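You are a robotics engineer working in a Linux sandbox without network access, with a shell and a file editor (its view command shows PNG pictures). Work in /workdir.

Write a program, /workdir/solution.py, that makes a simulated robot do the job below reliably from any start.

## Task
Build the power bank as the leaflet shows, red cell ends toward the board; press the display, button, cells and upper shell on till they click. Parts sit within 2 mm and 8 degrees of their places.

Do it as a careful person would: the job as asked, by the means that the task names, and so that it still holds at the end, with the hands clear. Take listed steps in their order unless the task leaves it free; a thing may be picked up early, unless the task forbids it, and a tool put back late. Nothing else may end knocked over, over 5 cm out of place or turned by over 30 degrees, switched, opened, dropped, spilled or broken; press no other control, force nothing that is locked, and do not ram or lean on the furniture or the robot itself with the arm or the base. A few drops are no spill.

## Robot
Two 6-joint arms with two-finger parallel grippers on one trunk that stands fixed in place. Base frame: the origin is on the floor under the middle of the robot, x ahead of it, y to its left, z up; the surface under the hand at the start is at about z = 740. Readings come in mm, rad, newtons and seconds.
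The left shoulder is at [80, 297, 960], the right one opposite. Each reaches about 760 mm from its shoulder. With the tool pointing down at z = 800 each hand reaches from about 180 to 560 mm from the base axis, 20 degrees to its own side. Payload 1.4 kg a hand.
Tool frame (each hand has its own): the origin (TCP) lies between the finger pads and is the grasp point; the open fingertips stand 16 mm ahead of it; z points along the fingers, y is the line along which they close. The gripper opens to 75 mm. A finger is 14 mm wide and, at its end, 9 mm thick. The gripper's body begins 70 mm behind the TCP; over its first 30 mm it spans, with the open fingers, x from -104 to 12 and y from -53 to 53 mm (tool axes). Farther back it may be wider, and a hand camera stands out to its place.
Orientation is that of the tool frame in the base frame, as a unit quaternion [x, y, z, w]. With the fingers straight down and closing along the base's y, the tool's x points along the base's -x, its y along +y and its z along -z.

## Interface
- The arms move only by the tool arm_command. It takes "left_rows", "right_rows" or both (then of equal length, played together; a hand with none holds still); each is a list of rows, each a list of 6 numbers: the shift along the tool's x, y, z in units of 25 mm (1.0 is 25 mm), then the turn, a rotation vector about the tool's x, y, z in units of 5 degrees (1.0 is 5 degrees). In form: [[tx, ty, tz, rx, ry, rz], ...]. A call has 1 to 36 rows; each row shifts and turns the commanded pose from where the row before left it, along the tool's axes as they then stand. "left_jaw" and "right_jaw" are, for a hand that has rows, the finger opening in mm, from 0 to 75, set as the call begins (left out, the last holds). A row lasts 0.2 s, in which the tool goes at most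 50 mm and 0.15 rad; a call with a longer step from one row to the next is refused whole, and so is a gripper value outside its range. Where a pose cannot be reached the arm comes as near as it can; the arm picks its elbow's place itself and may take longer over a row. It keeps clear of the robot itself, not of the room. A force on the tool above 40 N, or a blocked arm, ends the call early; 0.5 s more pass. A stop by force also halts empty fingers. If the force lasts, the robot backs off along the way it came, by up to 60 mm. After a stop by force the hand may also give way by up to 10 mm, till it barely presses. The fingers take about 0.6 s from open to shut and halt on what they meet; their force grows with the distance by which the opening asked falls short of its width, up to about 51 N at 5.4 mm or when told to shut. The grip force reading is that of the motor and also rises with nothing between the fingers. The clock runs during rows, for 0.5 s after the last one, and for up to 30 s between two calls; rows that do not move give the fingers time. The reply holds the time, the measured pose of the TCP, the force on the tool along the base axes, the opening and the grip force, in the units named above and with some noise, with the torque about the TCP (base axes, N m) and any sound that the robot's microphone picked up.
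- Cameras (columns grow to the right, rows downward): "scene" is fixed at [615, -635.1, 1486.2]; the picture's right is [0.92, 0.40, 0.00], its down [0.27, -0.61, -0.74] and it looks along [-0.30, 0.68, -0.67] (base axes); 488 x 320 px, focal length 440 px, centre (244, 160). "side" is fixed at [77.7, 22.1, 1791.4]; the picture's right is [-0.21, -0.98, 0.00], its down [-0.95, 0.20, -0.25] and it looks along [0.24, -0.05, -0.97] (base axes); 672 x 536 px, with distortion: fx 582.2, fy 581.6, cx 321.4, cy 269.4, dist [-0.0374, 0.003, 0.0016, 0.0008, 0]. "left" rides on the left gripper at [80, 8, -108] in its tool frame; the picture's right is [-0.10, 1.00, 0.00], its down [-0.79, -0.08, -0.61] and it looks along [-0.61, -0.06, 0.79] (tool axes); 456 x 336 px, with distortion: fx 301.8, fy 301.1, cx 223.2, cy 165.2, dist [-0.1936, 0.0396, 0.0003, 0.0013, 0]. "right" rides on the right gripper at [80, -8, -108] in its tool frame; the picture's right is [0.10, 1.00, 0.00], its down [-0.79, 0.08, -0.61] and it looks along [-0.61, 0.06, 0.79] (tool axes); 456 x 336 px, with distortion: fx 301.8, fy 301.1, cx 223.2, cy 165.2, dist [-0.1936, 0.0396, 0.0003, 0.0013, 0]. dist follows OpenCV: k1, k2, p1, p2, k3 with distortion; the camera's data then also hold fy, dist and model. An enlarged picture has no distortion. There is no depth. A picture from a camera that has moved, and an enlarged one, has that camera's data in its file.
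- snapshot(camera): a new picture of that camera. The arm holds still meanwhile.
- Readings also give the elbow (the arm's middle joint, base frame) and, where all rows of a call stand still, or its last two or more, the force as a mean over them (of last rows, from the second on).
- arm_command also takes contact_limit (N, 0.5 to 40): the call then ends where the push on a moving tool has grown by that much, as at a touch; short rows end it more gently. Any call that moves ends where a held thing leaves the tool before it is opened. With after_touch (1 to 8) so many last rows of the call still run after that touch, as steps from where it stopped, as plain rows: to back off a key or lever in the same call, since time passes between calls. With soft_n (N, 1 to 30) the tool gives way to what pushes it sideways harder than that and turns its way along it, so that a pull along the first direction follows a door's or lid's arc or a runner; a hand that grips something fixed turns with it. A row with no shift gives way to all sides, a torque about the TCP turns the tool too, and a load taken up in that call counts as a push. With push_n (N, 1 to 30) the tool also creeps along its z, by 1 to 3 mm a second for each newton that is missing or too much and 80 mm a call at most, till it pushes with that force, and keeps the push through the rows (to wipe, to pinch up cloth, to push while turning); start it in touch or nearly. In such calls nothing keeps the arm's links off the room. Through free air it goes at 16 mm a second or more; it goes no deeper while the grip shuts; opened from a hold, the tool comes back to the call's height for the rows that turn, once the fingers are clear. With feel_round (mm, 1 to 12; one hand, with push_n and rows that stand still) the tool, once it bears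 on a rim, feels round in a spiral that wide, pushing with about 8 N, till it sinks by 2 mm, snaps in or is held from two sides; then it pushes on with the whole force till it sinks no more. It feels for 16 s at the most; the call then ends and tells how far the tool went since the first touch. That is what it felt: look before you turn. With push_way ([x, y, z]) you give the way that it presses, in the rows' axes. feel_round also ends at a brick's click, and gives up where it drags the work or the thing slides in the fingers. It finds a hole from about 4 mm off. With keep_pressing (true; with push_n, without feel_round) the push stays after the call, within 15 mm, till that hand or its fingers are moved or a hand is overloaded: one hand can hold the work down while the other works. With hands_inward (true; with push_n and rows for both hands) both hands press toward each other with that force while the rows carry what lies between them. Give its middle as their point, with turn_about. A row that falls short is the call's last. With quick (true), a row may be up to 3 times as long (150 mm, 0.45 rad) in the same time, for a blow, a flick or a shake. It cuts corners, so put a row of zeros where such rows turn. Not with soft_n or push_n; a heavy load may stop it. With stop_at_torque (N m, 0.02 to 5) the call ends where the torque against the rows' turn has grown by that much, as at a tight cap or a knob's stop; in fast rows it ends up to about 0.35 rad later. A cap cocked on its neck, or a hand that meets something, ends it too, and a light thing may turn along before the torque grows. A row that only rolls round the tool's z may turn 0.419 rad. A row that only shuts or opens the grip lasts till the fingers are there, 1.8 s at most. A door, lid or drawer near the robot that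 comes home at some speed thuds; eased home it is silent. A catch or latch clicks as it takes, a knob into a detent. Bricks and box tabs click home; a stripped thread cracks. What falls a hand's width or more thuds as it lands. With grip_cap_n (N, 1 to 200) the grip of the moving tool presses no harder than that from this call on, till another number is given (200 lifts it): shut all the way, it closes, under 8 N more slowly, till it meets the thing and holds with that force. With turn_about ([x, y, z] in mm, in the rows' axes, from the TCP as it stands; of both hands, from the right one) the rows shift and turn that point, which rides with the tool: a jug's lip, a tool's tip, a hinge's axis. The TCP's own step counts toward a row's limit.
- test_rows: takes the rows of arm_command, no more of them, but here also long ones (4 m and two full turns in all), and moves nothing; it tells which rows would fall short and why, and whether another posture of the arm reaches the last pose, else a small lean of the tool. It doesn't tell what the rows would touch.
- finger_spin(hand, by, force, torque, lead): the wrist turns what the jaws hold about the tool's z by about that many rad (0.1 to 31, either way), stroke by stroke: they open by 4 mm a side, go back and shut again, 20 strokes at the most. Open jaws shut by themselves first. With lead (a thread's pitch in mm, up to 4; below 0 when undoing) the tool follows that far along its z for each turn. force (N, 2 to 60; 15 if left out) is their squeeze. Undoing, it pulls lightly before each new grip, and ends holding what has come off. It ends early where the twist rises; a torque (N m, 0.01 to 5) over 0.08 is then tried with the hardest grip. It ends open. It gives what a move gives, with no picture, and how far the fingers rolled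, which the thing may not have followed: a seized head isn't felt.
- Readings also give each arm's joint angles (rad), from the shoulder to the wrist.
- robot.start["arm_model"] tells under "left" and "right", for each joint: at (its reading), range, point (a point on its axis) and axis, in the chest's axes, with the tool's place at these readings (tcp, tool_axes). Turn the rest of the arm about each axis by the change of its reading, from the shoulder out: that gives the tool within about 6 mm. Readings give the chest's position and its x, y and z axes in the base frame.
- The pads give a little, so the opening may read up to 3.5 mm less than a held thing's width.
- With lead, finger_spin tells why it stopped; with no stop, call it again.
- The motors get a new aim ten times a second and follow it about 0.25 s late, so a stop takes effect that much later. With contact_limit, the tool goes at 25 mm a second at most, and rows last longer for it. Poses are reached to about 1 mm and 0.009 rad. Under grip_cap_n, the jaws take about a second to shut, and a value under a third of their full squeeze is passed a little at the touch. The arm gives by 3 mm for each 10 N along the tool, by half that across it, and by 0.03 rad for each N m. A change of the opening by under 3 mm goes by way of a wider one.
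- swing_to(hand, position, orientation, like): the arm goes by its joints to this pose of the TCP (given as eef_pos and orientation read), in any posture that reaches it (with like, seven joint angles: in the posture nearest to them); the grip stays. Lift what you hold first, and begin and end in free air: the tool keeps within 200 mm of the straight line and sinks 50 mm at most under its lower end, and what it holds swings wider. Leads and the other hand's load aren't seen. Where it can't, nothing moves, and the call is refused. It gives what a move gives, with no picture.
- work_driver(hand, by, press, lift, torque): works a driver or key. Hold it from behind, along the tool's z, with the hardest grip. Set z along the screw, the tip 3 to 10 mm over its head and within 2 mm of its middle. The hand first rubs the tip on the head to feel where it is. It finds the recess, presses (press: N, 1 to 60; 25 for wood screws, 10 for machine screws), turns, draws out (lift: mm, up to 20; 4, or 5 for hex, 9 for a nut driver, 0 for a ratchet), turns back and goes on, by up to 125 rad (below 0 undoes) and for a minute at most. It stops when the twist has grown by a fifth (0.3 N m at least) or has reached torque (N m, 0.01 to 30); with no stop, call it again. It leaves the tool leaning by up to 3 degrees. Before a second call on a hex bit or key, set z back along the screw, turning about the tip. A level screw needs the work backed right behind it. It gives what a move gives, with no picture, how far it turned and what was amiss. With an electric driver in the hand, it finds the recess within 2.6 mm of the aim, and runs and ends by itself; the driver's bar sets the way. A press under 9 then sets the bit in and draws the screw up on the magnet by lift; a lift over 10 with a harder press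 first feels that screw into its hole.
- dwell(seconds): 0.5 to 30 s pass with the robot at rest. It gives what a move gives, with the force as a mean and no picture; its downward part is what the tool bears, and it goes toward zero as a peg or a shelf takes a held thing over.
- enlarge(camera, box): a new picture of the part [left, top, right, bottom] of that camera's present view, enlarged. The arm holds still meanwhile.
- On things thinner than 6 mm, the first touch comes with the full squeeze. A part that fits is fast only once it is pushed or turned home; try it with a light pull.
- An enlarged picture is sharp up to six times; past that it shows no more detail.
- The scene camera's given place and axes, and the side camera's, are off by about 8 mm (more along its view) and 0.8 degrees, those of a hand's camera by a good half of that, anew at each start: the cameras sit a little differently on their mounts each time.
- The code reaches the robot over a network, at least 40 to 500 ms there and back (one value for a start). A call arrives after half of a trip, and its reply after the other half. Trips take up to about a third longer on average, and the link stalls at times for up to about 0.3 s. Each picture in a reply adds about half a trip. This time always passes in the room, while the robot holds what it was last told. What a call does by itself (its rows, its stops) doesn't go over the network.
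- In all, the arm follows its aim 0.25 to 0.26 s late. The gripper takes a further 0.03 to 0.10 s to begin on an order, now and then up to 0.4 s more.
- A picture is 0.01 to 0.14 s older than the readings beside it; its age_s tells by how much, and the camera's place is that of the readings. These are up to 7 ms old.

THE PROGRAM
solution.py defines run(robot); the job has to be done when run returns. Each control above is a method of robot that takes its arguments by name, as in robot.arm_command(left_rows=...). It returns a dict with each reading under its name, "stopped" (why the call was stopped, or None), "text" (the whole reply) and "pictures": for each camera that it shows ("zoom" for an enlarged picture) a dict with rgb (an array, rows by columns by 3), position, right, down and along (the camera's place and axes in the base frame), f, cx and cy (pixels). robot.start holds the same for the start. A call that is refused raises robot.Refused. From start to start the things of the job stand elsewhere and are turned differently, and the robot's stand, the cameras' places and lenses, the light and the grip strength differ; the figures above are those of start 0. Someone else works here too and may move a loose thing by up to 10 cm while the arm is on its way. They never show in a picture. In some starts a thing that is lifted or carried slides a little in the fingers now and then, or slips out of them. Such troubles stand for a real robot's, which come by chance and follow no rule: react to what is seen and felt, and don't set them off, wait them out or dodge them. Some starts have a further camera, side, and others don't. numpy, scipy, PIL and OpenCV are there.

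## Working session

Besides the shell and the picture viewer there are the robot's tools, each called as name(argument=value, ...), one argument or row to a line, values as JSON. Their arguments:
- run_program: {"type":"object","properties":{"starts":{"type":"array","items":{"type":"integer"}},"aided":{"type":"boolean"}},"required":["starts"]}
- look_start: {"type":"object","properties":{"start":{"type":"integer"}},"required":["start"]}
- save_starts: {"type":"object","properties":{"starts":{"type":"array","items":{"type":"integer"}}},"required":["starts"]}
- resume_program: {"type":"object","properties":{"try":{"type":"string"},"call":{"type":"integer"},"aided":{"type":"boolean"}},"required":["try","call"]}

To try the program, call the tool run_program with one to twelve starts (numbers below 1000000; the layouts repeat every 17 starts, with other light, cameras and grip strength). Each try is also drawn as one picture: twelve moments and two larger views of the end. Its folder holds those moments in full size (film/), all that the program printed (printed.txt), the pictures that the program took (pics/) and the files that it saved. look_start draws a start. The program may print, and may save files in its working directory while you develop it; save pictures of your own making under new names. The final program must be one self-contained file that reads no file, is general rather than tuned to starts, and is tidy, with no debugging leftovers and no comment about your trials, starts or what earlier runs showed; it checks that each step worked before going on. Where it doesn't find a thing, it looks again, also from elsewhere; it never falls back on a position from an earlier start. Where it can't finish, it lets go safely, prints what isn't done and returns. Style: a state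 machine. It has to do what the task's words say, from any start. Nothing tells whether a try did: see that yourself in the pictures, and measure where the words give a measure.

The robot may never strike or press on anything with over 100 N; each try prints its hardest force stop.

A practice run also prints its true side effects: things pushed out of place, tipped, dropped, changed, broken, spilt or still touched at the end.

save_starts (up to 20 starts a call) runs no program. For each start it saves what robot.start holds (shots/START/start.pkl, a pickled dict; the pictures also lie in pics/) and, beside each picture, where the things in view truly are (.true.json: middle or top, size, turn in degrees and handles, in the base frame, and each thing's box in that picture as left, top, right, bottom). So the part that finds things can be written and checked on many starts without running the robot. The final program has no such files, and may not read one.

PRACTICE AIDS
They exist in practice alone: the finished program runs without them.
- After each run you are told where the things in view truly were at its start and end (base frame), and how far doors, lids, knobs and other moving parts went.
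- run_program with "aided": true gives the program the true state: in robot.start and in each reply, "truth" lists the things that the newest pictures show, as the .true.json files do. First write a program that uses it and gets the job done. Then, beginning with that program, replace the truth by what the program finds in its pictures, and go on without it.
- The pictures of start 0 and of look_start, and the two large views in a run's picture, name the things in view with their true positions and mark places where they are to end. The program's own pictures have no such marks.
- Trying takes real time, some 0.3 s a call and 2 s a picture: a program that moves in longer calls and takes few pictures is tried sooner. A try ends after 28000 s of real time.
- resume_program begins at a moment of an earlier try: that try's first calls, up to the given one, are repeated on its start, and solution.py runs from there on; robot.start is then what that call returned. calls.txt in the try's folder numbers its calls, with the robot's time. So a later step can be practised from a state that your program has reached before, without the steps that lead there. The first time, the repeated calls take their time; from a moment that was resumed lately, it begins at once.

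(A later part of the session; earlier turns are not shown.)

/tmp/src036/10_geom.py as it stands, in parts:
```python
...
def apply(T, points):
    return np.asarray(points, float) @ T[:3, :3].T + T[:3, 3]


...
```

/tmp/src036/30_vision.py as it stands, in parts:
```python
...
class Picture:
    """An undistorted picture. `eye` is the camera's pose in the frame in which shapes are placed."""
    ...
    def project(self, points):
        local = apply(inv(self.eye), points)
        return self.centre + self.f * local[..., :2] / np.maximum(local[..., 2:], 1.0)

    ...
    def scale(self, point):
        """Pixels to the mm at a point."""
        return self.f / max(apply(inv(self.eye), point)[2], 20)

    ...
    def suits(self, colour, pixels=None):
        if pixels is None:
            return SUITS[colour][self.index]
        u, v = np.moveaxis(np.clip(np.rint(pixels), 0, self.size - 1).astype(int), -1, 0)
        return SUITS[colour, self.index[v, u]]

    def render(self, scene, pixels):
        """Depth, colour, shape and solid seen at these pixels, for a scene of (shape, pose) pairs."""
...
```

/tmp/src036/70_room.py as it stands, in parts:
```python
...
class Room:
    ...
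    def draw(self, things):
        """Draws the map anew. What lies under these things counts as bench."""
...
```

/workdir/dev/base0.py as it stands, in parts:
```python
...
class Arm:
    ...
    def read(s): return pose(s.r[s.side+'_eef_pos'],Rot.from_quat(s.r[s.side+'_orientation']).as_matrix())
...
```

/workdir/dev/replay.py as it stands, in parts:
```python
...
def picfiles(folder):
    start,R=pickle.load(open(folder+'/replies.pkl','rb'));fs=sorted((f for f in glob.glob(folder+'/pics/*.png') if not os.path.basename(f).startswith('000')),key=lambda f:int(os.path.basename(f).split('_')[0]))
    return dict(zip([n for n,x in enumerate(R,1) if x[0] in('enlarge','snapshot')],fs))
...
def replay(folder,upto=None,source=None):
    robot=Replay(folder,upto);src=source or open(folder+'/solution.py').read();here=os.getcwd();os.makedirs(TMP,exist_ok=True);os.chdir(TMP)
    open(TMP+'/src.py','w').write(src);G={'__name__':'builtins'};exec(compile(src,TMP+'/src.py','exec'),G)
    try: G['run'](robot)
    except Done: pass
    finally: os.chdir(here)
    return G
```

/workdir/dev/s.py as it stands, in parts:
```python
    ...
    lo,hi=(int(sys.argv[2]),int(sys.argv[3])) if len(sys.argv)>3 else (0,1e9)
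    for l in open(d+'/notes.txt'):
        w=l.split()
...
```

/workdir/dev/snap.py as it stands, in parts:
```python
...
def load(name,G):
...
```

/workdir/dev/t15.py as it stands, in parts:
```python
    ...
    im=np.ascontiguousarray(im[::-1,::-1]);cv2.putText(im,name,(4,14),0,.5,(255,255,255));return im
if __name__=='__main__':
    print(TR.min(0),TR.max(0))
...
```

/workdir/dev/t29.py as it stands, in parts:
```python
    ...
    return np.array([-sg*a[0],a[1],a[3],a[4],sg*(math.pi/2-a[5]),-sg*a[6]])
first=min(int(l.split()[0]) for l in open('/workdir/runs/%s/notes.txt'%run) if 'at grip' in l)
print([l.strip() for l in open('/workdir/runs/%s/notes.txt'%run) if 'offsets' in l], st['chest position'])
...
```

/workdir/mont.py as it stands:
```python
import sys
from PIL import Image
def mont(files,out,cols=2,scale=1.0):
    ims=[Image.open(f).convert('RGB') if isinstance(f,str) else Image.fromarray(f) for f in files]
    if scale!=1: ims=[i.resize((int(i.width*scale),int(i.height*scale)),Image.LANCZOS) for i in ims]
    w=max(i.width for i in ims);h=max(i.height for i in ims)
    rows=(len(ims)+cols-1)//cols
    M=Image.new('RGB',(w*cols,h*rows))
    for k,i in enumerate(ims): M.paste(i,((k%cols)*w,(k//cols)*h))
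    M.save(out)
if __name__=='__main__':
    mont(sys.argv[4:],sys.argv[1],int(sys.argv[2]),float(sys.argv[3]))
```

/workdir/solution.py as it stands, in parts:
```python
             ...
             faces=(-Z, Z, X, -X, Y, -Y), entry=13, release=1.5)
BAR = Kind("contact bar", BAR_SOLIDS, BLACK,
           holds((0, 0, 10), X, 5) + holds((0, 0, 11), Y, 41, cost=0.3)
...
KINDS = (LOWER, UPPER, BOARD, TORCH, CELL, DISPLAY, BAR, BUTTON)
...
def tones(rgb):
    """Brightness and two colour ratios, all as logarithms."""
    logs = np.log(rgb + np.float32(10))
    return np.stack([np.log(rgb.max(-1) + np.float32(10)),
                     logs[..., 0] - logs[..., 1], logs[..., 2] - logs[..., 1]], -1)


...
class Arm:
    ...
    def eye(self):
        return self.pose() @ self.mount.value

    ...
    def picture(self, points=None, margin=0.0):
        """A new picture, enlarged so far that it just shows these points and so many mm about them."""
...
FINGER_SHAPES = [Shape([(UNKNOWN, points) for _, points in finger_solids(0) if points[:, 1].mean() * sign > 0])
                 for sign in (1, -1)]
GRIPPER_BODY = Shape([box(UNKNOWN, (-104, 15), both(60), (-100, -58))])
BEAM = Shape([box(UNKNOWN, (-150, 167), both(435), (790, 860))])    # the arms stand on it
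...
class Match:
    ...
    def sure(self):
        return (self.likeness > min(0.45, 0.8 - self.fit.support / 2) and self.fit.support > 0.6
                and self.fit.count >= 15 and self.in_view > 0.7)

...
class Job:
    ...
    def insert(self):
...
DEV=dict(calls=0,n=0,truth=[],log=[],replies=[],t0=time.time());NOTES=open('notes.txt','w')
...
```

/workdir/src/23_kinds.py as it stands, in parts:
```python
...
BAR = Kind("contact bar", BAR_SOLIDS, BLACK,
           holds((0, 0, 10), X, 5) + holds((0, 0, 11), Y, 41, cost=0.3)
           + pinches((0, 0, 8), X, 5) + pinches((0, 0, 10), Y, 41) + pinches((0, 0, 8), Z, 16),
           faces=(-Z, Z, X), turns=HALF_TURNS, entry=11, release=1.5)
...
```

View /workdir/tmp/a.png

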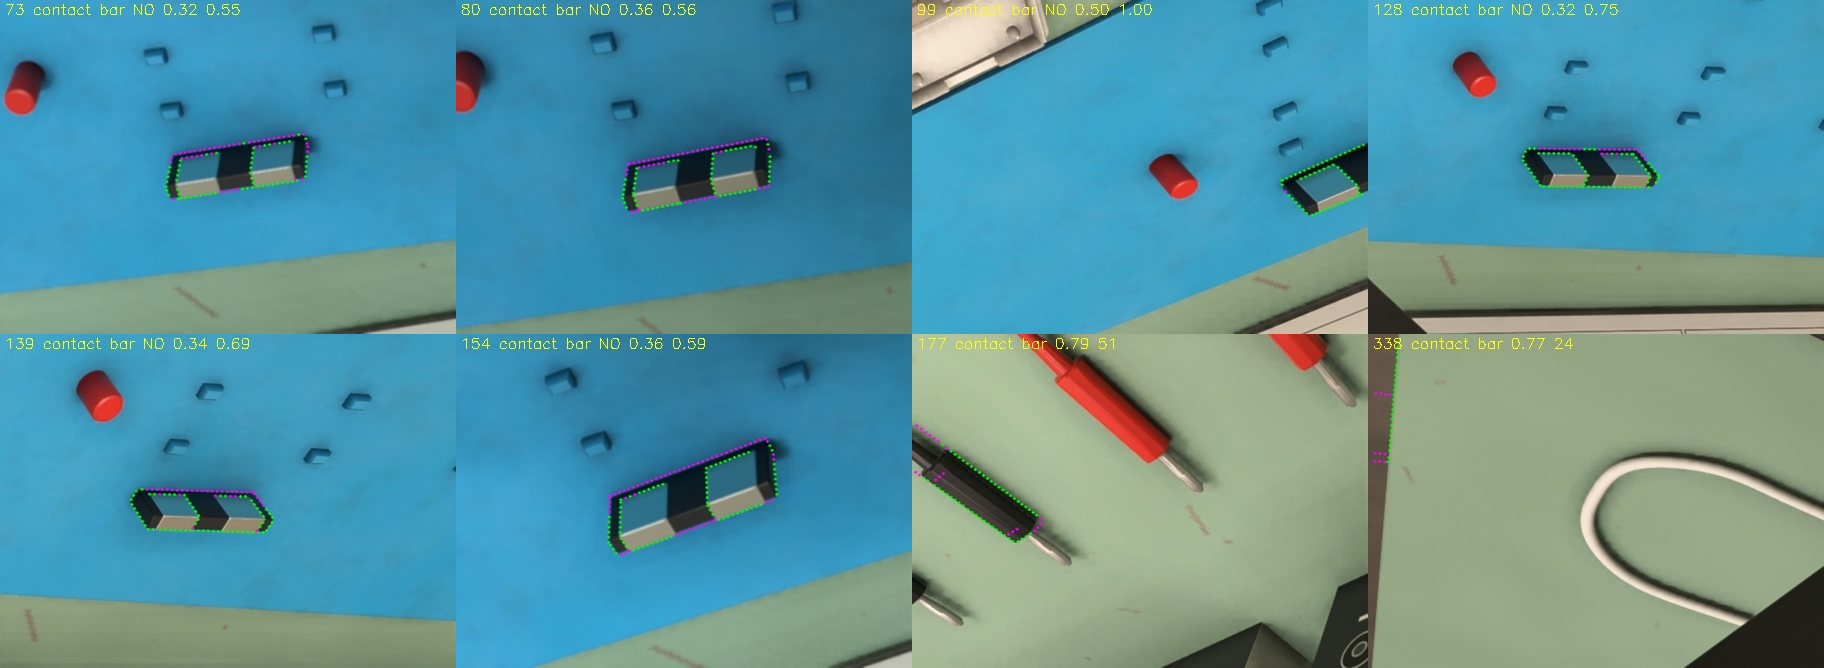

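```bash
cd /workdir; cat dev/replay.py; cat dev/recs.py; cat dev/t22.py; cat dev/pal3.py | head -60; cat src/60_world.py
```

```text
"""replay(folder): runs that folder's solution.py (or given source) on its recorded replies; returns its globals."""
import pickle,os,sys,glob,numpy as np
from PIL import Image
def picfiles(folder):
    start,R=pickle.load(open(folder+'/replies.pkl','rb'));fs=sorted((f for f in glob.glob(folder+'/pics/*.png') if not os.path.basename(f).startswith('000')),key=lambda f:int(os.path.basename(f).split('_')[0]))
    return dict(zip([n for n,x in enumerate(R,1) if x[0] in('enlarge','snapshot')],fs))
TMP='/tmp/replay%d'%os.getpid()
class Done(BaseException): pass
class Replay:
    class Refused(Exception): pass
    def __init__(s,folder,upto=None):
        s.folder=os.path.abspath(folder);s.start,s.replies=pickle.load(open(folder+'/replies.pkl','rb'));s.n=0;s.files=picfiles(s.folder);s.upto=upto or len(s.replies)
    def __getattr__(s,name):
        def call(**k):
            if s.n>=s.upto: raise Done()
            was,args,r=s.replies[s.n];s.n+=1
            if was=='refused': raise s.Refused(r)
            if was!=name: print('diverged at',s.n,was,name);raise Done()
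            r=dict(r,pictures={c:dict(p,rgb=np.array(Image.open(s.files[s.n]).convert('RGB'))) for c,p in r['pictures'].items()})
            return r
        return call
def replay(folder,upto=None,source=None):
    robot=Replay(folder,upto);src=source or open(folder+'/solution.py').read();here=os.getcwd();os.makedirs(TMP,exist_ok=True);os.chdir(TMP)
    open(TMP+'/src.py','w').write(src);G={'__name__':'builtins'};exec(compile(src,TMP+'/src.py','exec'),G)
    try: G['run'](robot)
    except Done: pass
    finally: os.chdir(here)
    return G
"""records(kind, pattern): logged measurements with their pictures rebuilt"""
exec(open('/workdir/dev/lib.py').read())
from replay import picfiles
KN={k.name:k for k in KINDS}
def records(kind,pattern='0[12][0-689]*',calls=None):
    for d in sorted(glob.glob('/workdir/runs/'+pattern)):
        try: log=pickle.load(open(d+'/log.pkl','rb'));fs=picfiles(d)
        except Exception: continue
        seen=set()
        for e in log:
            if not isinstance(e,dict) or e.get('kind')!=kind or 'hand' not in e or e['call'] not in fs or e['call'] in seen or calls and e['call'] not in calls or e['balance'] is None: continue
            seen.add(e['call'])
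            pic=Picture(dict(rgb=np.array(Image.open(fs[e['call']]).convert('RGB')),f=e['f'],cx=e['centre'][0],cy=e['centre'][1]),e['balance'],e['eye'])
            others=[(GRIPPER_BODY,e['hand'])]+[(s,e['hand']@shift(y=g*e['width']/2)) for s,g in zip(FINGER_SHAPES,(1,-1))]
            others+=[(KN[t[0]].shape,t[1]) for k,t in enumerate(e['things']) if t and k!=e['me']]
            yield d.split('/')[-1],e,pic,others
exec(open('/workdir/dev/recs.py').read())
for name in sys.argv[1:]:
    kind=KN[name];rows=[];ims=[]
    for k,(d,e,pic,others) in enumerate(records(name)):
        if e['ok'] and e['support']>.75 and k%8: continue
        f=fit_shape(pic,kind.shape,e['T'],e['T'],np.diag(np.square([.7,.7,.7,.03,.03,.03])),others)
        rows.append((e['ok'],e['support'],f.support))
        if not e['ok'] and e['support']>.15: ims.append((-f.support,len(ims),draw(pic,[(kind.shape,f.T)],1,others,'%s %d %.2f>%.2f'%(d[1:],e['call'],e['support'],f.support))))
    r=np.array(rows,float);ok=r[:,0]>0
    print(name,ok.sum(),'ok',np.percentile(r[ok,1],[0,5,25,50]),np.percentile(r[ok,2],[0,5,25,50]),'failed',(~ok).sum(),'now',(r[~ok,2]>.5).sum())
    ims=[i[2] for i in sorted(ims)]
    if ims: mont(ims[:30],'/workdir/tmp/%s.png'%name[:3],6,.7)
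# fits the palette
exec(open('dev/lib.py').read())
from scipy.special import gammaln
D=pickle.load(open('dev/tones.pkl','rb'));rng=np.random.default_rng(1);NU=5
b=D.pop(BACKGROUND);D[BENCH]=b[(np.hypot(b[:,1],b[:,2])<0.11+0.04*np.clip(-b[:,0],0,2))];D[MAT]=b[(b[:,1]<-0.3)&(b[:,2]>0.2)&(b[:,2]<0.65)]
f=D[FINGER];D[FINGER]=f[(f[:,0]<-0.55)&(f[:,2]<0.45)]
f=D[BLUE];D[BLUE]=f[f[:,1]<-0.12]
f=D[BLACK];D[BLACK]=f[f[:,0]<-0.45]
K={BENCH:2,MAT:2,WHITE:3,BLACK:3,GREY:2,METAL:4,YELLOW:2,RED:3,PURPLE:3,BLUE:2,GREEN:2,FINGER:2}
def dens(v,m,C):
    d=((v-m)@np.linalg.inv(C)*(v-m)).sum(1);return np.exp(gammaln((NU+3)/2)-gammaln(NU/2))/(NU*np.pi)**1.5/np.sqrt(np.linalg.det(C))*(1+d/NU)**(-(NU+3)/2),d
out='''# For each colour, the blobs of tones in which it shows: share, middle, and the lower triangle of its spread's root.
# Tones are relative to that of the lit bench. Glossy colours mirror the bench and the mat.
PALETTE = {
'''
for c,k in K.items():
    v=D[c][:,:3];v=v[rng.integers(0,len(v),12000)];v=v+rng.normal(0,1,v.shape)*[.16,.015,.015];best=None
    for rep in range(5):
        M=v[rng.integers(0,len(v),k)].copy();C=[np.cov(v.T)]*k;w=np.full(k,1/k)
        for it in range(50):
            pd=[dens(v,M[j],C[j]) for j in range(k)];p=np.array([w[j]*pd[j][0] for j in range(k)]);tot=p.sum(0)+2e-3;r=p/tot
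            for j in range(k):
                u=r[j]*(NU+3)/(NU+pd[j][1]);M[j]=u@v/u.sum();C=list(C);C[j]=(v-M[j]).T@((v-M[j])*u[:,None])/r[j].sum()+np.diag([.05,.008,.008])**2
            w=r.sum(1)/r.sum()
        if best is None or np.log(tot).mean()>best[0]:best=np.log(tot).mean(),w,M.copy(),C
    _,w,M,C=best;w=w**.7/(w**.7).sum();rows=[]
    for j in np.argsort(-w):
        L=np.linalg.cholesky(C[j])[np.tril_indices(3)];rows.append('(%.2f, (%.2f, %.2f, %.2f), (%s))'%(w[j],*M[j],', '.join('%.3f'%x for x in L)))
    name=COLOURS[c].upper();out+='    %s: [%s],\n'%(name,(',\n'+' '*(7+len(name))).join(rows))
out=out.replace('-0.00,','0.00,').replace('-0.00)','0.00)').replace('-0.000','0.000')+'}\n\n\n';open('src/25_palette.py','w').write(out);print(out)
# ---------------------------------------------------------------------------
# The things on the bench
# ---------------------------------------------------------------------------

BENCH_TOP, MAT_THICKNESS = 740.0, 3.0
FINGER_SHAPES = [Shape([(UNKNOWN, points) for _, points in finger_solids(0) if points[:, 1].mean() * sign > 0])
                 for sign in (1, -1)]
GRIPPER_BODY = Shape([box(UNKNOWN, (-104, 15), both(60), (-100, -58))])
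BEAM = Shape([box(UNKNOWN, (-150, 167), both(435), (790, 860))])    # the arms stand on it


def robot_shapes(arm):
    """What a hand's camera may see of the robot."""
    hand = arm.pose()
    return [(BEAM, SAME), (GRIPPER_BODY, hand)] + [(shape, hand @ shift(y=sign * arm.width / 2))
                                                   for shape, sign in zip(FINGER_SHAPES, (1, -1))]


@dataclass
class Ground:
    """What a thing rests on: how far that rises over the bench, and the doubt in its height and its slope."""
    rise: float = 0.0
    mm: float = 0.3
    slope: float = 0.004


class Thing:
    """A part. Its node is its pose on the bench, or in the frame of the arm or the shell that carries it."""

    def __init__(self, kind, belief):
        self.kind, self.belief = kind, belief
        self.node = belief.add(SAME, np.zeros(6))
        self.carrier = None
        self.known = self.confirmed = False

    def pose(self):
        return self.node.value if self.carrier is None else self.carrier.pose() @ self.node.value

    def middle(self):
        return apply(self.pose(), self.kind.shape.middle)

    def points(self):
        return apply(self.pose(), self.kind.shape.points)

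    def hand_to(self, carrier):
        self.belief.assign(self.node, self.pose if carrier is None else lambda: inv(carrier.pose()) @ self.pose())
        self.carrier = carrier

    def grip(self, arm, grasp):
        """Takes in that the fingers have shut on it, and so drawn it square between them."""
        if grasp.rough:
            return self.swing_into(arm)
        self.hand_to(arm)
        across = np.abs(grasp.G[:3, 1])
        self.belief.loosen(self.node, np.r_[0.4 + 3 * across, 0.15 - 0.13 * across])

        def off_centre():
            D = self.node.value @ grasp.G
            return np.array([apply(D, FINGERTIP)[1], D[1, 0], D[1, 2]])

        self.belief.observe(off_centre, np.diag(np.array([0.15, 0.008, 0.015]) ** -2))

    def swing_into(self, arm):
        """Takes in that the fingers have turned it on the bench till it was as narrow as their opening."""
        tips, closing = apply(arm.pose(), FINGERTIP), arm.pose()[:3, 1]

        def across(angle):
            return (apply(about(tips, Z, angle), self.points()) - tips) @ closing

        angle = min(np.arange(-90, 91) * DEG, key=lambda angle: abs(np.ptp(across(angle)) - arm.width) + 4 * abs(angle))
        moved = pose(-closing * (across(angle).min() + across(angle).max()) / 2) @ about(tips, Z, angle)
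        self.belief.assign(self.node, lambda: moved @ self.node.value)
        self.hand_to(arm)
        self.loosen(4, 0.15, 1)

    def slack(self, mm, angle, off_plane=0.1):
        """The covariance of its sliding and turning so far between the pads or on the bench, and a share of it off them."""
        normal = self.node.value[1 if isinstance(self.carrier, Arm) else 2, :3]
        along = np.outer(normal, normal)
        plane, visible = np.eye(3) - along, np.diag([float(axis != self.kind.spin) for axis in range(3)])
        motion = block_diag(mm * (plane + off_plane * along), angle * visible @ (along + off_plane * plane))
        motion[:3] += np.cross(self.kind.shape.middle, motion[3:].T).T
        return motion @ motion.T

    def loosen(self, *amounts):
        self.belief.loosen(self.node, self.slack(*amounts))

    def put(self, T, carrier=None, sigma=(20, 20, 20, 0.25, 0.25, 0.25)):
        """Forgets where it was and takes it to be about here."""
        self.carrier, self.known, self.node.value = carrier, True, T
        self.belief.loosen(self.node, sigma, keep=0)

    def rest(self, ground):
        """Takes in that it rests on some ground, but not in what is plainly seen to be otherwise."""
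        face, points = self.kind.face_down(self.pose()), self.kind.shape.points
        foot = self.kind.shape.middle + face * ((points - self.kind.shape.middle) @ face).max()
        level = np.array([axis for axis in np.eye(3) if abs(axis @ face) < 0.5])
        sigma = np.array([ground.slope, ground.slope, ground.mm])
        if self.kind.spin is not None and not face[self.kind.spin]:
            sigma[:2][level[:, self.kind.spin] == 0] = 0.004

        def error():
            return np.r_[level @ self.pose()[2, :3], apply(self.pose(), foot)[2] - BENCH_TOP - ground.rise]

        odd = error() ** 2 > 9 * (self.belief.spread(error).diagonal() + sigma ** 2)
        self.belief.observe(error, np.diag(1 / (sigma ** 2 + odd * error() ** 2)))


class World:
    def __init__(self, robot):
        self.belief = Belief()
        self.arms = [Arm(robot, self.belief, side) for side in ("left", "right")]
        self.things = [Thing(kind, self.belief) for kind in KINDS for _ in range(kind.number)]
        self.shell = self.things[0]
        self.seated = {}    # the things that sit in their seats, by the number of their step

    def riders(self, carrier):
        return [thing for thing in self.things if thing.known and thing.carrier is carrier]

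    def loose(self, kind):
        return [thing for thing in self.things if thing.kind is kind and thing not in self.seated.values()]

    def lying_on(self, base):
        """The loose things that lie on a thing, or in it."""
        outline = outline_of(base.points())
        return [thing for thing in self.riders(None) if thing.middle()[2] > base.middle()[2] + 1
                and cv2.pointPolygonTest(outline, thing.middle()[:2].tolist(), True) > -4]

    def whole_shape(self, thing):
        """A thing's shape, with all that sits in it."""
        added = [(colour, apply(rider.node.value, points)) for rider in self.seated.values() if rider.carrier is thing
                 for colour, points in rider.kind.solids]
        return Shape(thing.kind.solids + added) if added else thing.kind.shape

    def scene(self, arm, without=None):
        """What may hide a thing from an arm's camera, or show behind it."""
        gone = [without, *(self.seated.values() if without is self.shell or not self.shell.known else ())]
        return robot_shapes(arm) + [(thing.kind.shape, thing.pose()) for thing in self.things
                                    if thing.known and thing not in gone]

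    def take_in(self, arm, thing, picture, fit):
        back = inv(fit.T) @ picture.eye
        self.belief.observe(lambda: twist(back @ inv(arm.eye()) @ thing.pose()), fit.information, fit.pull)
        picture.eye = arm.eye()

    def find_fingers(self, arm, picture):
        """Learns from the fingers how the camera sits on the hand."""
        shape, picture.eye = Shape(finger_solids(arm.width)), arm.mount.value
        spread = self.belief.spread(lambda: inv(arm.mount.value))
        reach = picture.f / 130 * (1 + 2.5 * math.sqrt(spread[1, 1]))
        fit = fit_shape(picture, shape, slide_shape(picture, shape, SAME, (), reach), SAME, spread)
        if fit.support > 0.5:
            back = inv(fit.T) @ picture.eye
            self.belief.observe(lambda: twist(back @ inv(arm.mount.value)), fit.information, fit.pull)
        picture.eye = arm.eye()
        return fit.support > 0.5

    def doubt(self, arm, thing):
        """The covariance of a thing's pose as an arm's camera sees it."""
        return self.belief.spread(lambda: inv(arm.eye()) @ thing.pose())

    def measure(self, arm, thing, picture, slack, veils=()):
        """Seeks a thing in a picture where it should be, then up to `slack` mm from there; tells whether it is found."""
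        picture.eye = arm.eye()
        shape, T, others = self.whole_shape(thing), thing.pose(), [*self.scene(arm, thing), *veils]
        spread = self.doubt(arm, thing)

        def seek(mm):
            loose = spread + thing.slack(mm, min(mm / shape.reach, 0.2))
            reach = 2.5 * picture.scale(thing.middle()) * math.sqrt(loose.diagonal()[:3].max())
            return fit_shape(picture, shape, slide_shape(picture, shape, T, others, reach), T, loose, others)

        fit = seek(0.7)
        if fit.support < 0.85:
            fit = max((fit.support + 0.08, 0, fit), *((wide.support, 1, wide) for wide in [seek(slack / 2)]))[2]
        if fit.support < 0.5 or fit.count < (7 if fit.support > 0.8 else 15):
            return False
        stray = twist(inv(T) @ fit.T)
        if stray @ np.linalg.solve(np.eye(6) + fit.information @ spread, fit.information @ stray) > 20:
            moved = np.linalg.norm(apply(fit.T, shape.middle) - apply(T, shape.middle))
            thing.loosen(0.3 + moved, 0.005 + np.linalg.norm(stray[3:]))
        self.take_in(arm, thing, picture, fit)
        return True

    def see(self, arm, thing, slack=6.0, points=None):
        """Measures a thing in a new picture of it, or of these points."""
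        margin = 3 + slack + 2 * math.sqrt(self.doubt(arm, thing).diagonal()[:3].max())
        return self.measure(arm, thing, arm.picture(thing.points() if points is None else points, margin), slack)

    def seat_error(self, arm, thing, seat):
        """How far from its seat a part shows, in mm across the line of sight; endless where it does not show there."""
        shape = thing.kind.shape
        veil = Shape([box(UNKNOWN, *zip(shape.low - 2, shape.high + 2))])
        thing.put(seat, self.shell, np.zeros(6))
        picture = arm.picture(thing.points(), 26)
        if thing.kind is not UPPER and not self.measure(arm, self.shell, picture, 14, [(veil, thing.pose())]):
            return math.inf
        T, others, scale = thing.pose(), self.scene(arm, thing), picture.scale(thing.middle())
        fits = [fit_shape(picture, shape, start, T, thing.slack(mm, 0.03 * mm, 1), others)
                for start, mm in ((T, 1.2), (slide_shape(picture, shape, T, others, 7 * scale), 4))]
        fit = fits[fits[1].support > fits[0].support + 0.1]
        thing.loosen(3, 0.1, 1)
        if fit.support < 0.45:
            return math.inf
        self.take_in(arm, thing, picture, fit)
        moved = picture.project(apply(fit.T, shape.points)) - picture.project(apply(T, shape.points))
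        return float(np.linalg.norm(moved, axis=1).max() / scale)
```

```bash
cd /workdir; rm -f tmp/*; ls runs/037_start214 | grep -v "^m[0-9]"; cat > dev/t50.py <<'E'
"""collects the arguments of recognise for one kind by replaying a run up to a call"""
import sys,pickle,glob,os
sys.path.insert(0,'/workdir/dev')
from replay import *
def collect(folder,upto,name):
    src=open(folder+'/solution.py').read()+'''
_rec2=recognise;DEV['recs']=[]
def recognise(picture,kind,shape,point,others,tumbled=False):
    m=_rec2(picture,kind,shape,point,others,tumbled)
    if kind.name==%r: DEV['recs'].append(dict(call=DEV['calls'],f=picture.f,centre=picture.centre,eye=picture.eye.copy(),balance=(tones(picture.rgb)-picture.tone)[0,0],point=point,tumbled=tumbled,T=m.fit.T,sure=m.sure(),likeness=m.likeness,support=m.fit.support,
       others=[(next((n for n,v in dict(BEAM=BEAM,BODY=GRIPPER_BODY,F0=FINGER_SHAPES[0],F1=FINGER_SHAPES[1],**{k.name:k.shape for k in KINDS}).items() if v is s)),T) for s,T in others]))
    return m
'''%name
    G=replay(folder,upto,src);return G['DEV']['recs']
if __name__=='__main__':
    for d in sys.argv[1:]:
        d='/workdir/runs/'+d
        upto=next(int(l.split()[0]) for l in open(d+'/notes.txt') if ' THING ' in l) if '214' not in d else 362
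        pickle.dump(collect(d,upto,'contact bar'),open(d+'/bar.pkl','wb'));print(d,upto,flush=True)
E
time python3 dev/t50.py 037_start214; cat dev/lib.py | head -40
```

```text
calls.txt
film
film.png
log.pkl
notes.txt
pics
printed.txt
replies.pkl
solution.py
/workdir/runs/037_start214 362
import pickle,sys,time,glob,os,json
from PIL import Image
sys.path.insert(0,'/workdir')
from mont import mont
from scipy.optimize import least_squares
sys.path.insert(0,'/workdir/dev');import build
open('/tmp/lib_src.py','w').write(build.source());exec(compile(build.source(),'/tmp/lib_src.py','exec'))
exec(open('/workdir/dev/params.py').read())
np.set_printoptions(precision=2,suppress=True,linewidth=170)
def campose(p):
    U,_,V=np.linalg.svd(np.c_[p['right'],p['down'],p['along']]);return pose(p['position'],U@V)
def truth_pose(t):
    n=NAMES[t['name']];T=pose(t['centre'],rot(Z*t['yaw']*DEG))
    return T if n=='cell' else T@shift(z=-t['size'][2]/2)
def draw(pic,items,scale=1,others=(),text=''):
    im=cv2.resize(np.clip(pic.rgb,0,255).astype('u1'),None,fx=scale,fy=scale,interpolation=cv2.INTER_CUBIC)
    for k,(shape,T) in enumerate(items):
        o=find_outline(pic,shape,T,[x for j,x in enumerate(items) if j!=k]+list(others))
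        if not len(o.points): continue
        off,cl=find_edges(pic,o,3)
        for p,a,c in zip(o.pixels,off,cl):
            cv2.circle(im,tuple(int(round(v*16)) for v in (p+.5)*scale-.5),14,(0,255,0) if abs(a)<1.3 and c>.15 else (255,0,255),-1,cv2.LINE_AA,4)
    cv2.putText(im,text,(4,14),0,0.5,(255,255,0),1)
    return im
def mount(sg):
    p=np.array([80,8*sg,-108.]);al=unit(np.array([0,0,-4.])-p);r=unit(np.cross(Z,-al)*1.0);r=r*np.sign(r[1]);return pose(p,np.c_[r,np.cross(al,r),al])
if os.path.exists('/workdir/dev/P.json'):
    for _k,_v in json.load(open('/workdir/dev/P.json')).items(): P[_k].update({a:b for a,b in _v.items() if a in P[_k]})
def saveP(): json.dump({k:{a:round(float(b),3) for a,b in v.items()} for k,v in P.items()},open('/workdir/dev/P.json','w'))
def loadpic(f):
    d=json.load(open(f.replace('.png','.json')));d['rgb']=np.array(Image.open(f).convert('RGB'));return d
def bundle(make,p,sig,views,poses,psig,reaches=(6,4,3,3,2,2),verbose=True):
    """views: (picture, pose index, extra args, others). p is updated in place; sig: name->prior sigma."""
    names=list(sig);p0=dict(p);n=len(names);poses=list(poses);prior=list(poses)
    for reach in reaches:
        cache={};rows=[];
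        for pic,k,ex,others in views:
            if ex not in cache:
                sh=Shape(make(p,*ex));D=[]
                for a in names:
real	2m5.790s
user	2m9.538s
sys	0m2.464s
```

```bash
cd /workdir; cat > dev/bars.py <<'E'
exec(open('/workdir/dev/lib.py').read())
from replay import picfiles
SH=dict(BEAM=BEAM,BODY=GRIPPER_BODY,F0=FINGER_SHAPES[0],F1=FINGER_SHAPES[1],**{k.name:k.shape for k in KINDS})
def bar_recs(pattern):
    for d in sorted(glob.glob('/workdir/runs/'+pattern)):
        if not os.path.exists(d+'/bar.pkl'): continue
        fs=picfiles(d)
        for e in pickle.load(open(d+'/bar.pkl','rb')):
            pic=Picture(dict(rgb=np.array(Image.open(fs[e['call']]).convert('RGB')),f=e['f'],cx=e['centre'][0],cy=e['centre'][1]),e['balance'],e['eye'])
            yield d.split('/')[-1],e,pic,[(SH[n],T) for n,T in e['others']]
E
cat > dev/t51.py <<'E'
exec(open('/workdir/dev/bars.py').read())
ims=[]
for d,e,pic,others in bar_recs('037_start214'):
    if e['call'] not in (73,99,128,154,103,177): continue
    px=np.stack(np.meshgrid(np.arange(456),np.arange(334)),-1)
    col=pic.render([(BAR.shape,e['T'])],px.reshape(-1,2).astype(float))[1].reshape(334,456)
    m=cv2.erode(np.uint8(col==BLACK),np.ones((3,3)))>0
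    t=pic.tone[m];print(e['call'],e['balance'],'black',np.percentile(t,[10,50,90],axis=0).T.round(2).tolist(),'suits',np.median(pic.suits(BLACK)[m]).round(3),np.median(pic.suits(MAT)[m]).round(3), 'mat',np.median(pic.tone[col==BACKGROUND],0))
    own,oth=pic.suits(BLACK),pic.suits(BACKGROUND)+.01
    g=(own-oth)/(own+oth)
    c=pic.project(apply(e['T'],BAR.shape.middle)).astype(int);x0,y0=np.clip(c[0]-110,0,236),np.clip(c[1]-80,0,174)
    for im in (np.clip(pic.rgb*1.6,0,255),np.dstack([(g+1)*127]*3),np.dstack([pic.suits(METAL)*255,pic.suits(BLACK)*255,pic.suits(MAT)*255])):
        ims.append(cv2.resize(np.uint8(im[y0:y0+160,x0:x0+220]),None,fx=1.4,fy=1.4))
mont(ims,'/workdir/tmp/a.png',6,1)
E
python3 dev/t51.py
```

```text
73 [ 5.15 -0.18 -0.16] black [[-1.35, -1.19, -0.86], [-0.83, -0.33, 0.17], [0.14, 0.35, 0.44]] suits 0.245 0.113 mat [ 0.14 -0.68  0.38]
99 [ 5.31 -0.1  -0.21] black [[-1.95, -1.53, -1.17], [-0.52, -0.3, 0.01], [0.23, 0.35, 0.41]] suits 0.646 0.045 mat [ 0.03 -0.74  0.39]
103 [ 5.31 -0.1  -0.21] black [[-1.19, -0.02, 0.01], [0.09, 0.17, 0.18], [-0.0, 0.09, 0.1]] suits 0.006 0.0 mat [-0.02 -0.68  0.38]
128 [ 5.31 -0.1  -0.21] black [[-1.6, -1.44, -1.16], [-0.88, -0.31, 0.17], [0.13, 0.35, 0.44]] suits 0.421 0.059 mat [-0.01 -0.7   0.39]
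154 [ 5.15 -0.18 -0.16] black [[-1.43, -1.28, -0.87], [-0.76, -0.31, 0.17], [0.13, 0.34, 0.42]] suits 0.332 0.081 mat [ 0.06 -0.69  0.39]
177 [ 5.31 -0.1  -0.21] black [[-1.76, -1.57, -0.9], [-0.01, 0.07, 0.19], [-0.04, 0.04, 0.15]] suits 0.522 0.0 mat [-0.07  0.    0.  ]
```

View /workdir/tmp/a.png

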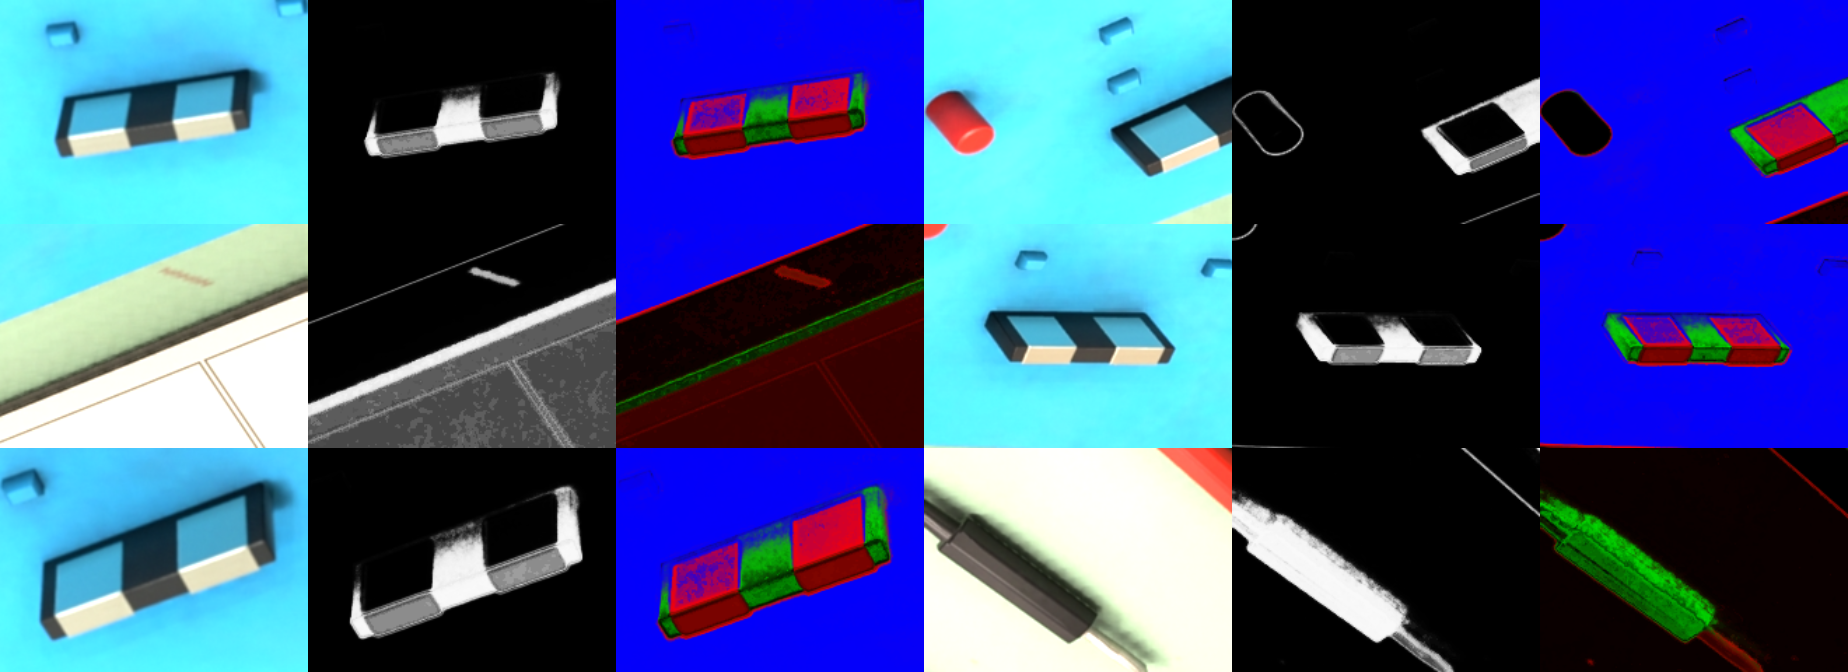

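```bash
cd /workdir; python3 -c "
import pickle
L=pickle.load(open('runs/037_start214/log.pkl','rb'))
print({e['side']:e['balance'] for e in L})
"; for d in runs/03[267]_*; do echo -n "$(basename $d) $(grep -m1 ' THING ' $d/notes.txt | cut -d' ' -f1) $(grep ' THING contact' $d/notes.txt | cut -d' ' -f5-) "; awk '/ THING /{exit} /rec contact bar/{n++; if($5=="True")s=s" "$6"/"$7} END{print n,s}' $d/notes.txt; done
```

```text
{'left': array([ 5.1474943 , -0.18356419, -0.16058159], dtype=float32), 'right': array([ 5.3082676 , -0.1008811 , -0.20501614], dtype=float32)}
032_start183 119 [266.4, -96.4, 748.1] -19.15 [-0.0, -0.0, -1.0] 8  0.42/0.87
032_start186 90 [423.7, -160.7, 742.8] 120.78 [1.0, 0.0, 0.0] 8  0.77/0.83
032_start187 111 [558.4, 35.5, 743.9] -97.76 [1.0, 0.0, 0.0] 3  0.73/0.69
032_start188 103 [509.7, 118.6, 750.3] 49.50 [-0.0, -0.0, -1.0] 14  0.42/0.78
032_start191 109 [477.0, -11.8, 750.5] 105.84 [-0.0, -0.0, -1.0] 1  0.55/0.75
032_start192 122 [257.7, -154.2, 748.0] -30.82 [-0.0, -0.0, -1.0] 15  0.65/1.00
032_start193 91 [705.9, 23.0, 749.1] -70.93 [-0.0, -0.0, -1.0] 6  0.42/0.80
032_start194 122 [353.3, -92.5, 748.0] 77.85 [-0.0, -0.0, -1.0] 8  0.49/0.99
032_start195 93 [430.8, 61.5, 751.1] -163.26 [-0.0, -0.0, -1.0] 11  0.47/0.80 0.56/1.00
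032_start197 137 [555.6, 95.6, 750.5] -178.13 [-0.0, -0.0, -1.0] 49  0.53/0.62
032_start198 105 [683.2, -110.2, 748.0] 170.45 [-0.0, -0.0, -1.0] 3  0.65/0.97 0.65/0.95
032_start202 101 [711.4, -53.6, 749.9] 132.74 [-0.0, -0.0, -1.0] 15  0.67/0.91
036_start203 86 [419.7, -160.8, 742.7] 129.28 [1.0, 0.0, 0.0] 4  0.70/0.86
036_start204 108 [556.4, 33.0, 743.2] -98.35 [1.0, 0.0, 0.0] 3  0.73/0.80
036_start205 97 [507.9, 120.1, 751.4] 49.84 [-0.0, -0.0, -1.0] 4  0.56/0.80
036_start206 111 [377.6, -218.9, 748.1] 35.28 [-0.0, -0.0, -1.0] 18  0.46/0.61 0.47/0.68 0.48/0.85
036_start207 101 [279.4, -237.9, 748.0] 98.92 [-0.0, -0.0, -1.0] 25  0.54/1.00
036_start208 95 [475.6, -11.3, 751.7] 105.59 [-0.0, -0.0, -1.0] 4  0.56/0.85
036_start209 155 [256.4, -154.4, 748.0] 148.23 [-0.0, -0.0, -1.0] 17  0.64/1.00
036_start210 104 [708.2, 24.2, 750.1] -70.83 [-0.0, -0.0, -1.0] 5  0.50/0.79
036_start211 94 [348.1, -94.9, 748.0] -102.30 [-0.0, -0.0, -1.0] 10  0.53/0.99
036_start212 132 [437.9, 63.3, 745.6] 175.61 [1.0, 0.0, 0.0] 28  0.44/0.83 0.48/0.68
036_start213 80 [187.1, 133.5, 748.0] -179.63 [-0.0, -0.0, -1.0] 4  0.55/0.72
036_start217 116 [271.4, -95.5, 748.1] 160.82 [-0.0, -0.0, -1.0] 4  0.54/0.97
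037_start214 177 [482.9, -506.3, 742.5] 91.25 [1.0, 0.0, 0.0] 64  0.49/0.78 0.47/0.79
037_start215 128 [676.8, -109.2, 748.0] -9.62 [-0.0, -0.0, -1.0] 23  0.63/0.99
037_start216 125 [452.8, 88.0, 748.1] 125.31 [-0.0, -0.0, -1.0] 7  0.38/0.91
037_start218 109 [463.2, -268.3, 748.0] -6.96 [-0.0, -0.0, -1.0] 25  0.46/1.00
037_start219 102 [706.8, -44.8, 749.3] -45.90 [-0.0, -0.0, -1.0] 17  0.66/0.88
037_start220 90 [422.8, -160.5, 742.7] 134.43 [1.0, 0.0, 0.0] 6  0.76/0.87
037_start221 88 [554.9, 34.3, 743.8] -101.96 [1.0, 0.0, 0.0] 4  0.74/0.79
037_start222 115 [509.1, 121.1, 750.4] 49.71 [-0.0, -0.0, -1.0] 18  0.56/0.76
037_start223 120 [376.6, -213.9, 748.1] -144.74 [-0.0, -0.0, -1.0] 26  0.42/0.82
037_start224 97 [282.8, -240.9, 748.0] 98.87 [-0.0, -0.0, -1.0] 18  0.51/0.99
037_start225 111 [472.3, -10.0, 750.6] 105.78 [-0.0, -0.0, -1.0] 3  0.52/0.66
037_start228 102 [353.0, -93.9, 748.0] -102.02 [-0.0, -0.0, -1.0] 12  0.40/0.88
```

```bash
cd /workdir; L=$(ls runs | grep -E "^03[67]_|032_start(197|183|188|193|195)" | grep -v 214); time (echo "$L" | OMP_NUM_THREADS=1 OPENBLAS_NUM_THREADS=1 xargs -P2 -n1 python3 dev/t50.py > /tmp/collect.log 2>&1); cat /tmp/collect.log | tail -32
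```

```text
NameError: name 'BEAM' is not defined

/workdir/runs/032_start195 93
CRASH c.py", line 2396, in recognise
    others=[(next((n for n,v in dict(BEAM=BEAM,BODY=GRIPPER_BODY,F0=FINGER_SHAPES[0],F1=FINGER_SHAPES[1],**{k.name:k.shape for k in KINDS}).items() if v is s)),T) for s,T in others]))
                                          ^^^^
NameError: name 'BEAM' is not defined

/workdir/runs/032_start197 137
/workdir/runs/036_start203 86
/workdir/runs/036_start204 108
/workdir/runs/036_start205 97
/workdir/runs/036_start206 111
/workdir/runs/036_start207 101
/workdir/runs/036_start208 95
/workdir/runs/036_start210 104
/workdir/runs/036_start209 155
/workdir/runs/036_start211 94
/workdir/runs/036_start213 80
/workdir/runs/036_start212 132
/workdir/runs/036_start217 116
/workdir/runs/037_start215 128
/workdir/runs/037_start216 125
/workdir/runs/037_start218 109
/workdir/runs/037_start219 102
/workdir/runs/037_start220 90
/workdir/runs/037_start221 88
/workdir/runs/037_start222 115
/workdir/runs/037_start223 120
/workdir/runs/037_start224 97
/workdir/runs/037_start225 111
/workdir/runs/037_start228 102
real	4m41.717s
user	8m36.517s
sys	0m15.075s
```

```bash
cd /workdir; rm -f runs/032*/bar.pkl; cat > dev/t52.py <<'E'
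"""re-rates all collected bar matches with the present source"""
exec(open('/workdir/dev/bars.py').read())
from multiprocessing import Pool
def one(pat):
    l=next(l for l in open('/workdir/runs/%s/notes.txt'%pat) if 'THING contact' in l);true=np.array(json.loads(l[l.index('['):l.index(']')+1]))
    if '214' in pat:true=np.array([548,108,748])
    out=[]
    for d,e,pic,others in bar_recs(pat):
        m=recognise(pic,BAR,BAR.shape,e['point'],others,e['tumbled'])
        near=lambda T:np.linalg.norm(apply(T,BAR.shape.middle)[:2]-true[:2])<28
        out.append(dict(d=d,call=e['call'],true=near(m.fit.T),was=near(e['T']),old=(e['sure'],e['likeness'],e['support']),sure=m.sure(),likeness=m.likeness,support=m.fit.support,count=m.fit.count,view=m.in_view,T=m.fit.T,tumbled=e['tumbled']))
    return out
if __name__=='__main__':
    pats=[p.split('/')[-2] for p in sorted(glob.glob('/workdir/runs/*/bar.pkl'))]
    R=[r for o in Pool(2).map(one,pats,1) for r in o];pickle.dump(R,open('/tmp/bars_%s.pkl'%sys.argv[1],'wb'))
    f=lambda r:'%s:%d %s %.2f/%.2f n%d v%.2f (%.2f/%.2f)'%(r['d'][-3:],r['call'],'S' if r['sure'] else '-',r['likeness'],r['support'],r['count'],r['view'],*r['old'][1:])
    T=sorted((r for r in R if r['true'] and r['view']>.7),key=lambda r:r['likeness']+r['support']/2);F=sorted((r for r in R if not r['true'] and r['view']>.7),key=lambda r:-r['likeness']-r['support']/2)
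    print('true',len(T),'sure',sum(r['sure'] for r in T),'false',len(F),'sure',sum(r['sure'] for r in F))
    print('\n'.join('%-50s | %s'%(f(a),f(b)) for a,b in zip(T[:22],F)))
E
time OMP_NUM_THREADS=1 OPENBLAS_NUM_THREADS=1 python3 dev/t52.py old
```

```text
true 36 sure 23 false 271 sure 7
212:83 - 0.33/0.48 n44 v1.00 (0.33/0.48)           | 214:338 S 0.60/0.77 n24 v0.82 (0.60/0.77)
212:79 - 0.33/0.52 n47 v1.00 (0.33/0.52)           | 214:176 S 0.49/0.78 n51 v0.84 (0.49/0.78)
214:73 - 0.32/0.55 n52 v1.00 (0.32/0.55)           | 214:177 S 0.47/0.79 n51 v0.83 (0.47/0.79)
214:80 - 0.36/0.56 n59 v1.00 (0.36/0.56)           | 225:34 S 0.52/0.66 n42 v1.00 (0.52/0.66)
214:154 - 0.36/0.59 n76 v1.00 (0.36/0.59)          | 214:361 S 0.45/0.80 n15 v0.81 (0.45/0.80)
214:139 - 0.34/0.69 n64 v1.00 (0.34/0.69)          | 214:342 - 0.54/0.58 n47 v0.96 (0.54/0.58)
214:141 - 0.34/0.70 n67 v1.00 (0.34/0.70)          | 206:80 S 0.47/0.68 n38 v0.92 (0.47/0.68)
214:128 - 0.32/0.75 n68 v1.00 (0.32/0.75)          | 223:25 - 0.50/0.60 n32 v0.74 (0.50/0.60)
228:26 - 0.37/0.65 n48 v0.84 (0.37/0.65)           | 214:103 - 0.43/0.70 n41 v0.90 (0.43/0.70)
228:22 - 0.37/0.65 n48 v0.84 (0.37/0.65)           | 215:54 - 0.50/0.55 n20 v0.87 (0.50/0.55)
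228:23 - 0.36/0.68 n50 v0.84 (0.36/0.68)           | 215:57 - 0.48/0.58 n22 v0.88 (0.48/0.58)
222:48 - 0.37/0.70 n41 v1.00 (0.37/0.70)           | 219:56 - 0.45/0.65 n34 v0.94 (0.45/0.65)
216:33 - 0.34/0.90 n71 v1.00 (0.34/0.90)           | 206:26 S 0.46/0.61 n31 v0.71 (0.46/0.61)
212:130 S 0.48/0.68 n70 v1.00 (0.48/0.68)          | 214:338 - 0.39/0.71 n29 v0.94 (0.39/0.71)
223:95 S 0.42/0.82 n56 v1.00 (0.42/0.82)           | 215:55 - 0.47/0.56 n21 v0.89 (0.47/0.56)
228:43 S 0.40/0.88 n75 v1.00 (0.40/0.88)           | 215:56 - 0.44/0.60 n21 v0.84 (0.44/0.60)
216:38 S 0.38/0.91 n74 v1.00 (0.38/0.91)           | 214:360 - 0.46/0.54 n13 v0.83 (0.46/0.54)
212:25 S 0.44/0.83 n89 v1.00 (0.44/0.83)           | 215:75 - 0.45/0.55 n26 v0.93 (0.45/0.55)
210:27 S 0.50/0.79 n39 v1.00 (0.50/0.79)           | 214:105 - 0.39/0.65 n41 v0.96 (0.39/0.65)
206:83 S 0.48/0.85 n59 v1.00 (0.48/0.85)           | 215:31 - 0.43/0.57 n18 v0.90 (0.43/0.57)
213:21 S 0.55/0.72 n35 v0.92 (0.55/0.72)           | 218:89 - 0.38/0.65 n40 v0.95 (0.38/0.65)
222:69 S 0.56/0.76 n38 v1.00 (0.56/0.76)           | 214:334 - 0.46/0.48 n28 v1.00 (0.46/0.48)
real	1m30.947s
user	2m47.159s
sys	0m0.489s
```

```bash
cd /workdir; rm -f tmp/*; cat > dev/t53.py <<'E'
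exec(open('/workdir/dev/bars.py').read())
R=pickle.load(open('/tmp/bars_%s.pkl'%sys.argv[1],'rb'));n=int(sys.argv[2])
T=sorted((r for r in R if r['true'] and r['view']>.7),key=lambda r:r['likeness']+r['support']/2);F=sorted((r for r in R if not r['true'] and r['view']>.7),key=lambda r:-r['likeness']-r['support']/2)
ims=[]
for r in F[:n]+T[:int(sys.argv[3])]:
    for d,e,pic,others in bar_recs(r['d']):
        if e['call']==r['call']:
            im=draw(pic,[(BAR.shape,r['T'])],1,others);c=pic.project(apply(r['T'],BAR.shape.middle));h=int(34*pic.scale(apply(r['T'],BAR.shape.middle)))
            im=cv2.resize(cv2.getRectSubPix(im,(2*h,2*h),tuple(map(float,c))),(230,230));cv2.putText(im,'%s:%d %.2f %.2f'%(d[-3:],r['call'],r['likeness'],r['support']),(3,14),0,.5,(255,255,0),1);ims.append(im);break
mont(ims,'/workdir/tmp/a.png',8,1)
E
python3 dev/t53.py old 16 16
```

```text
(no output)
```

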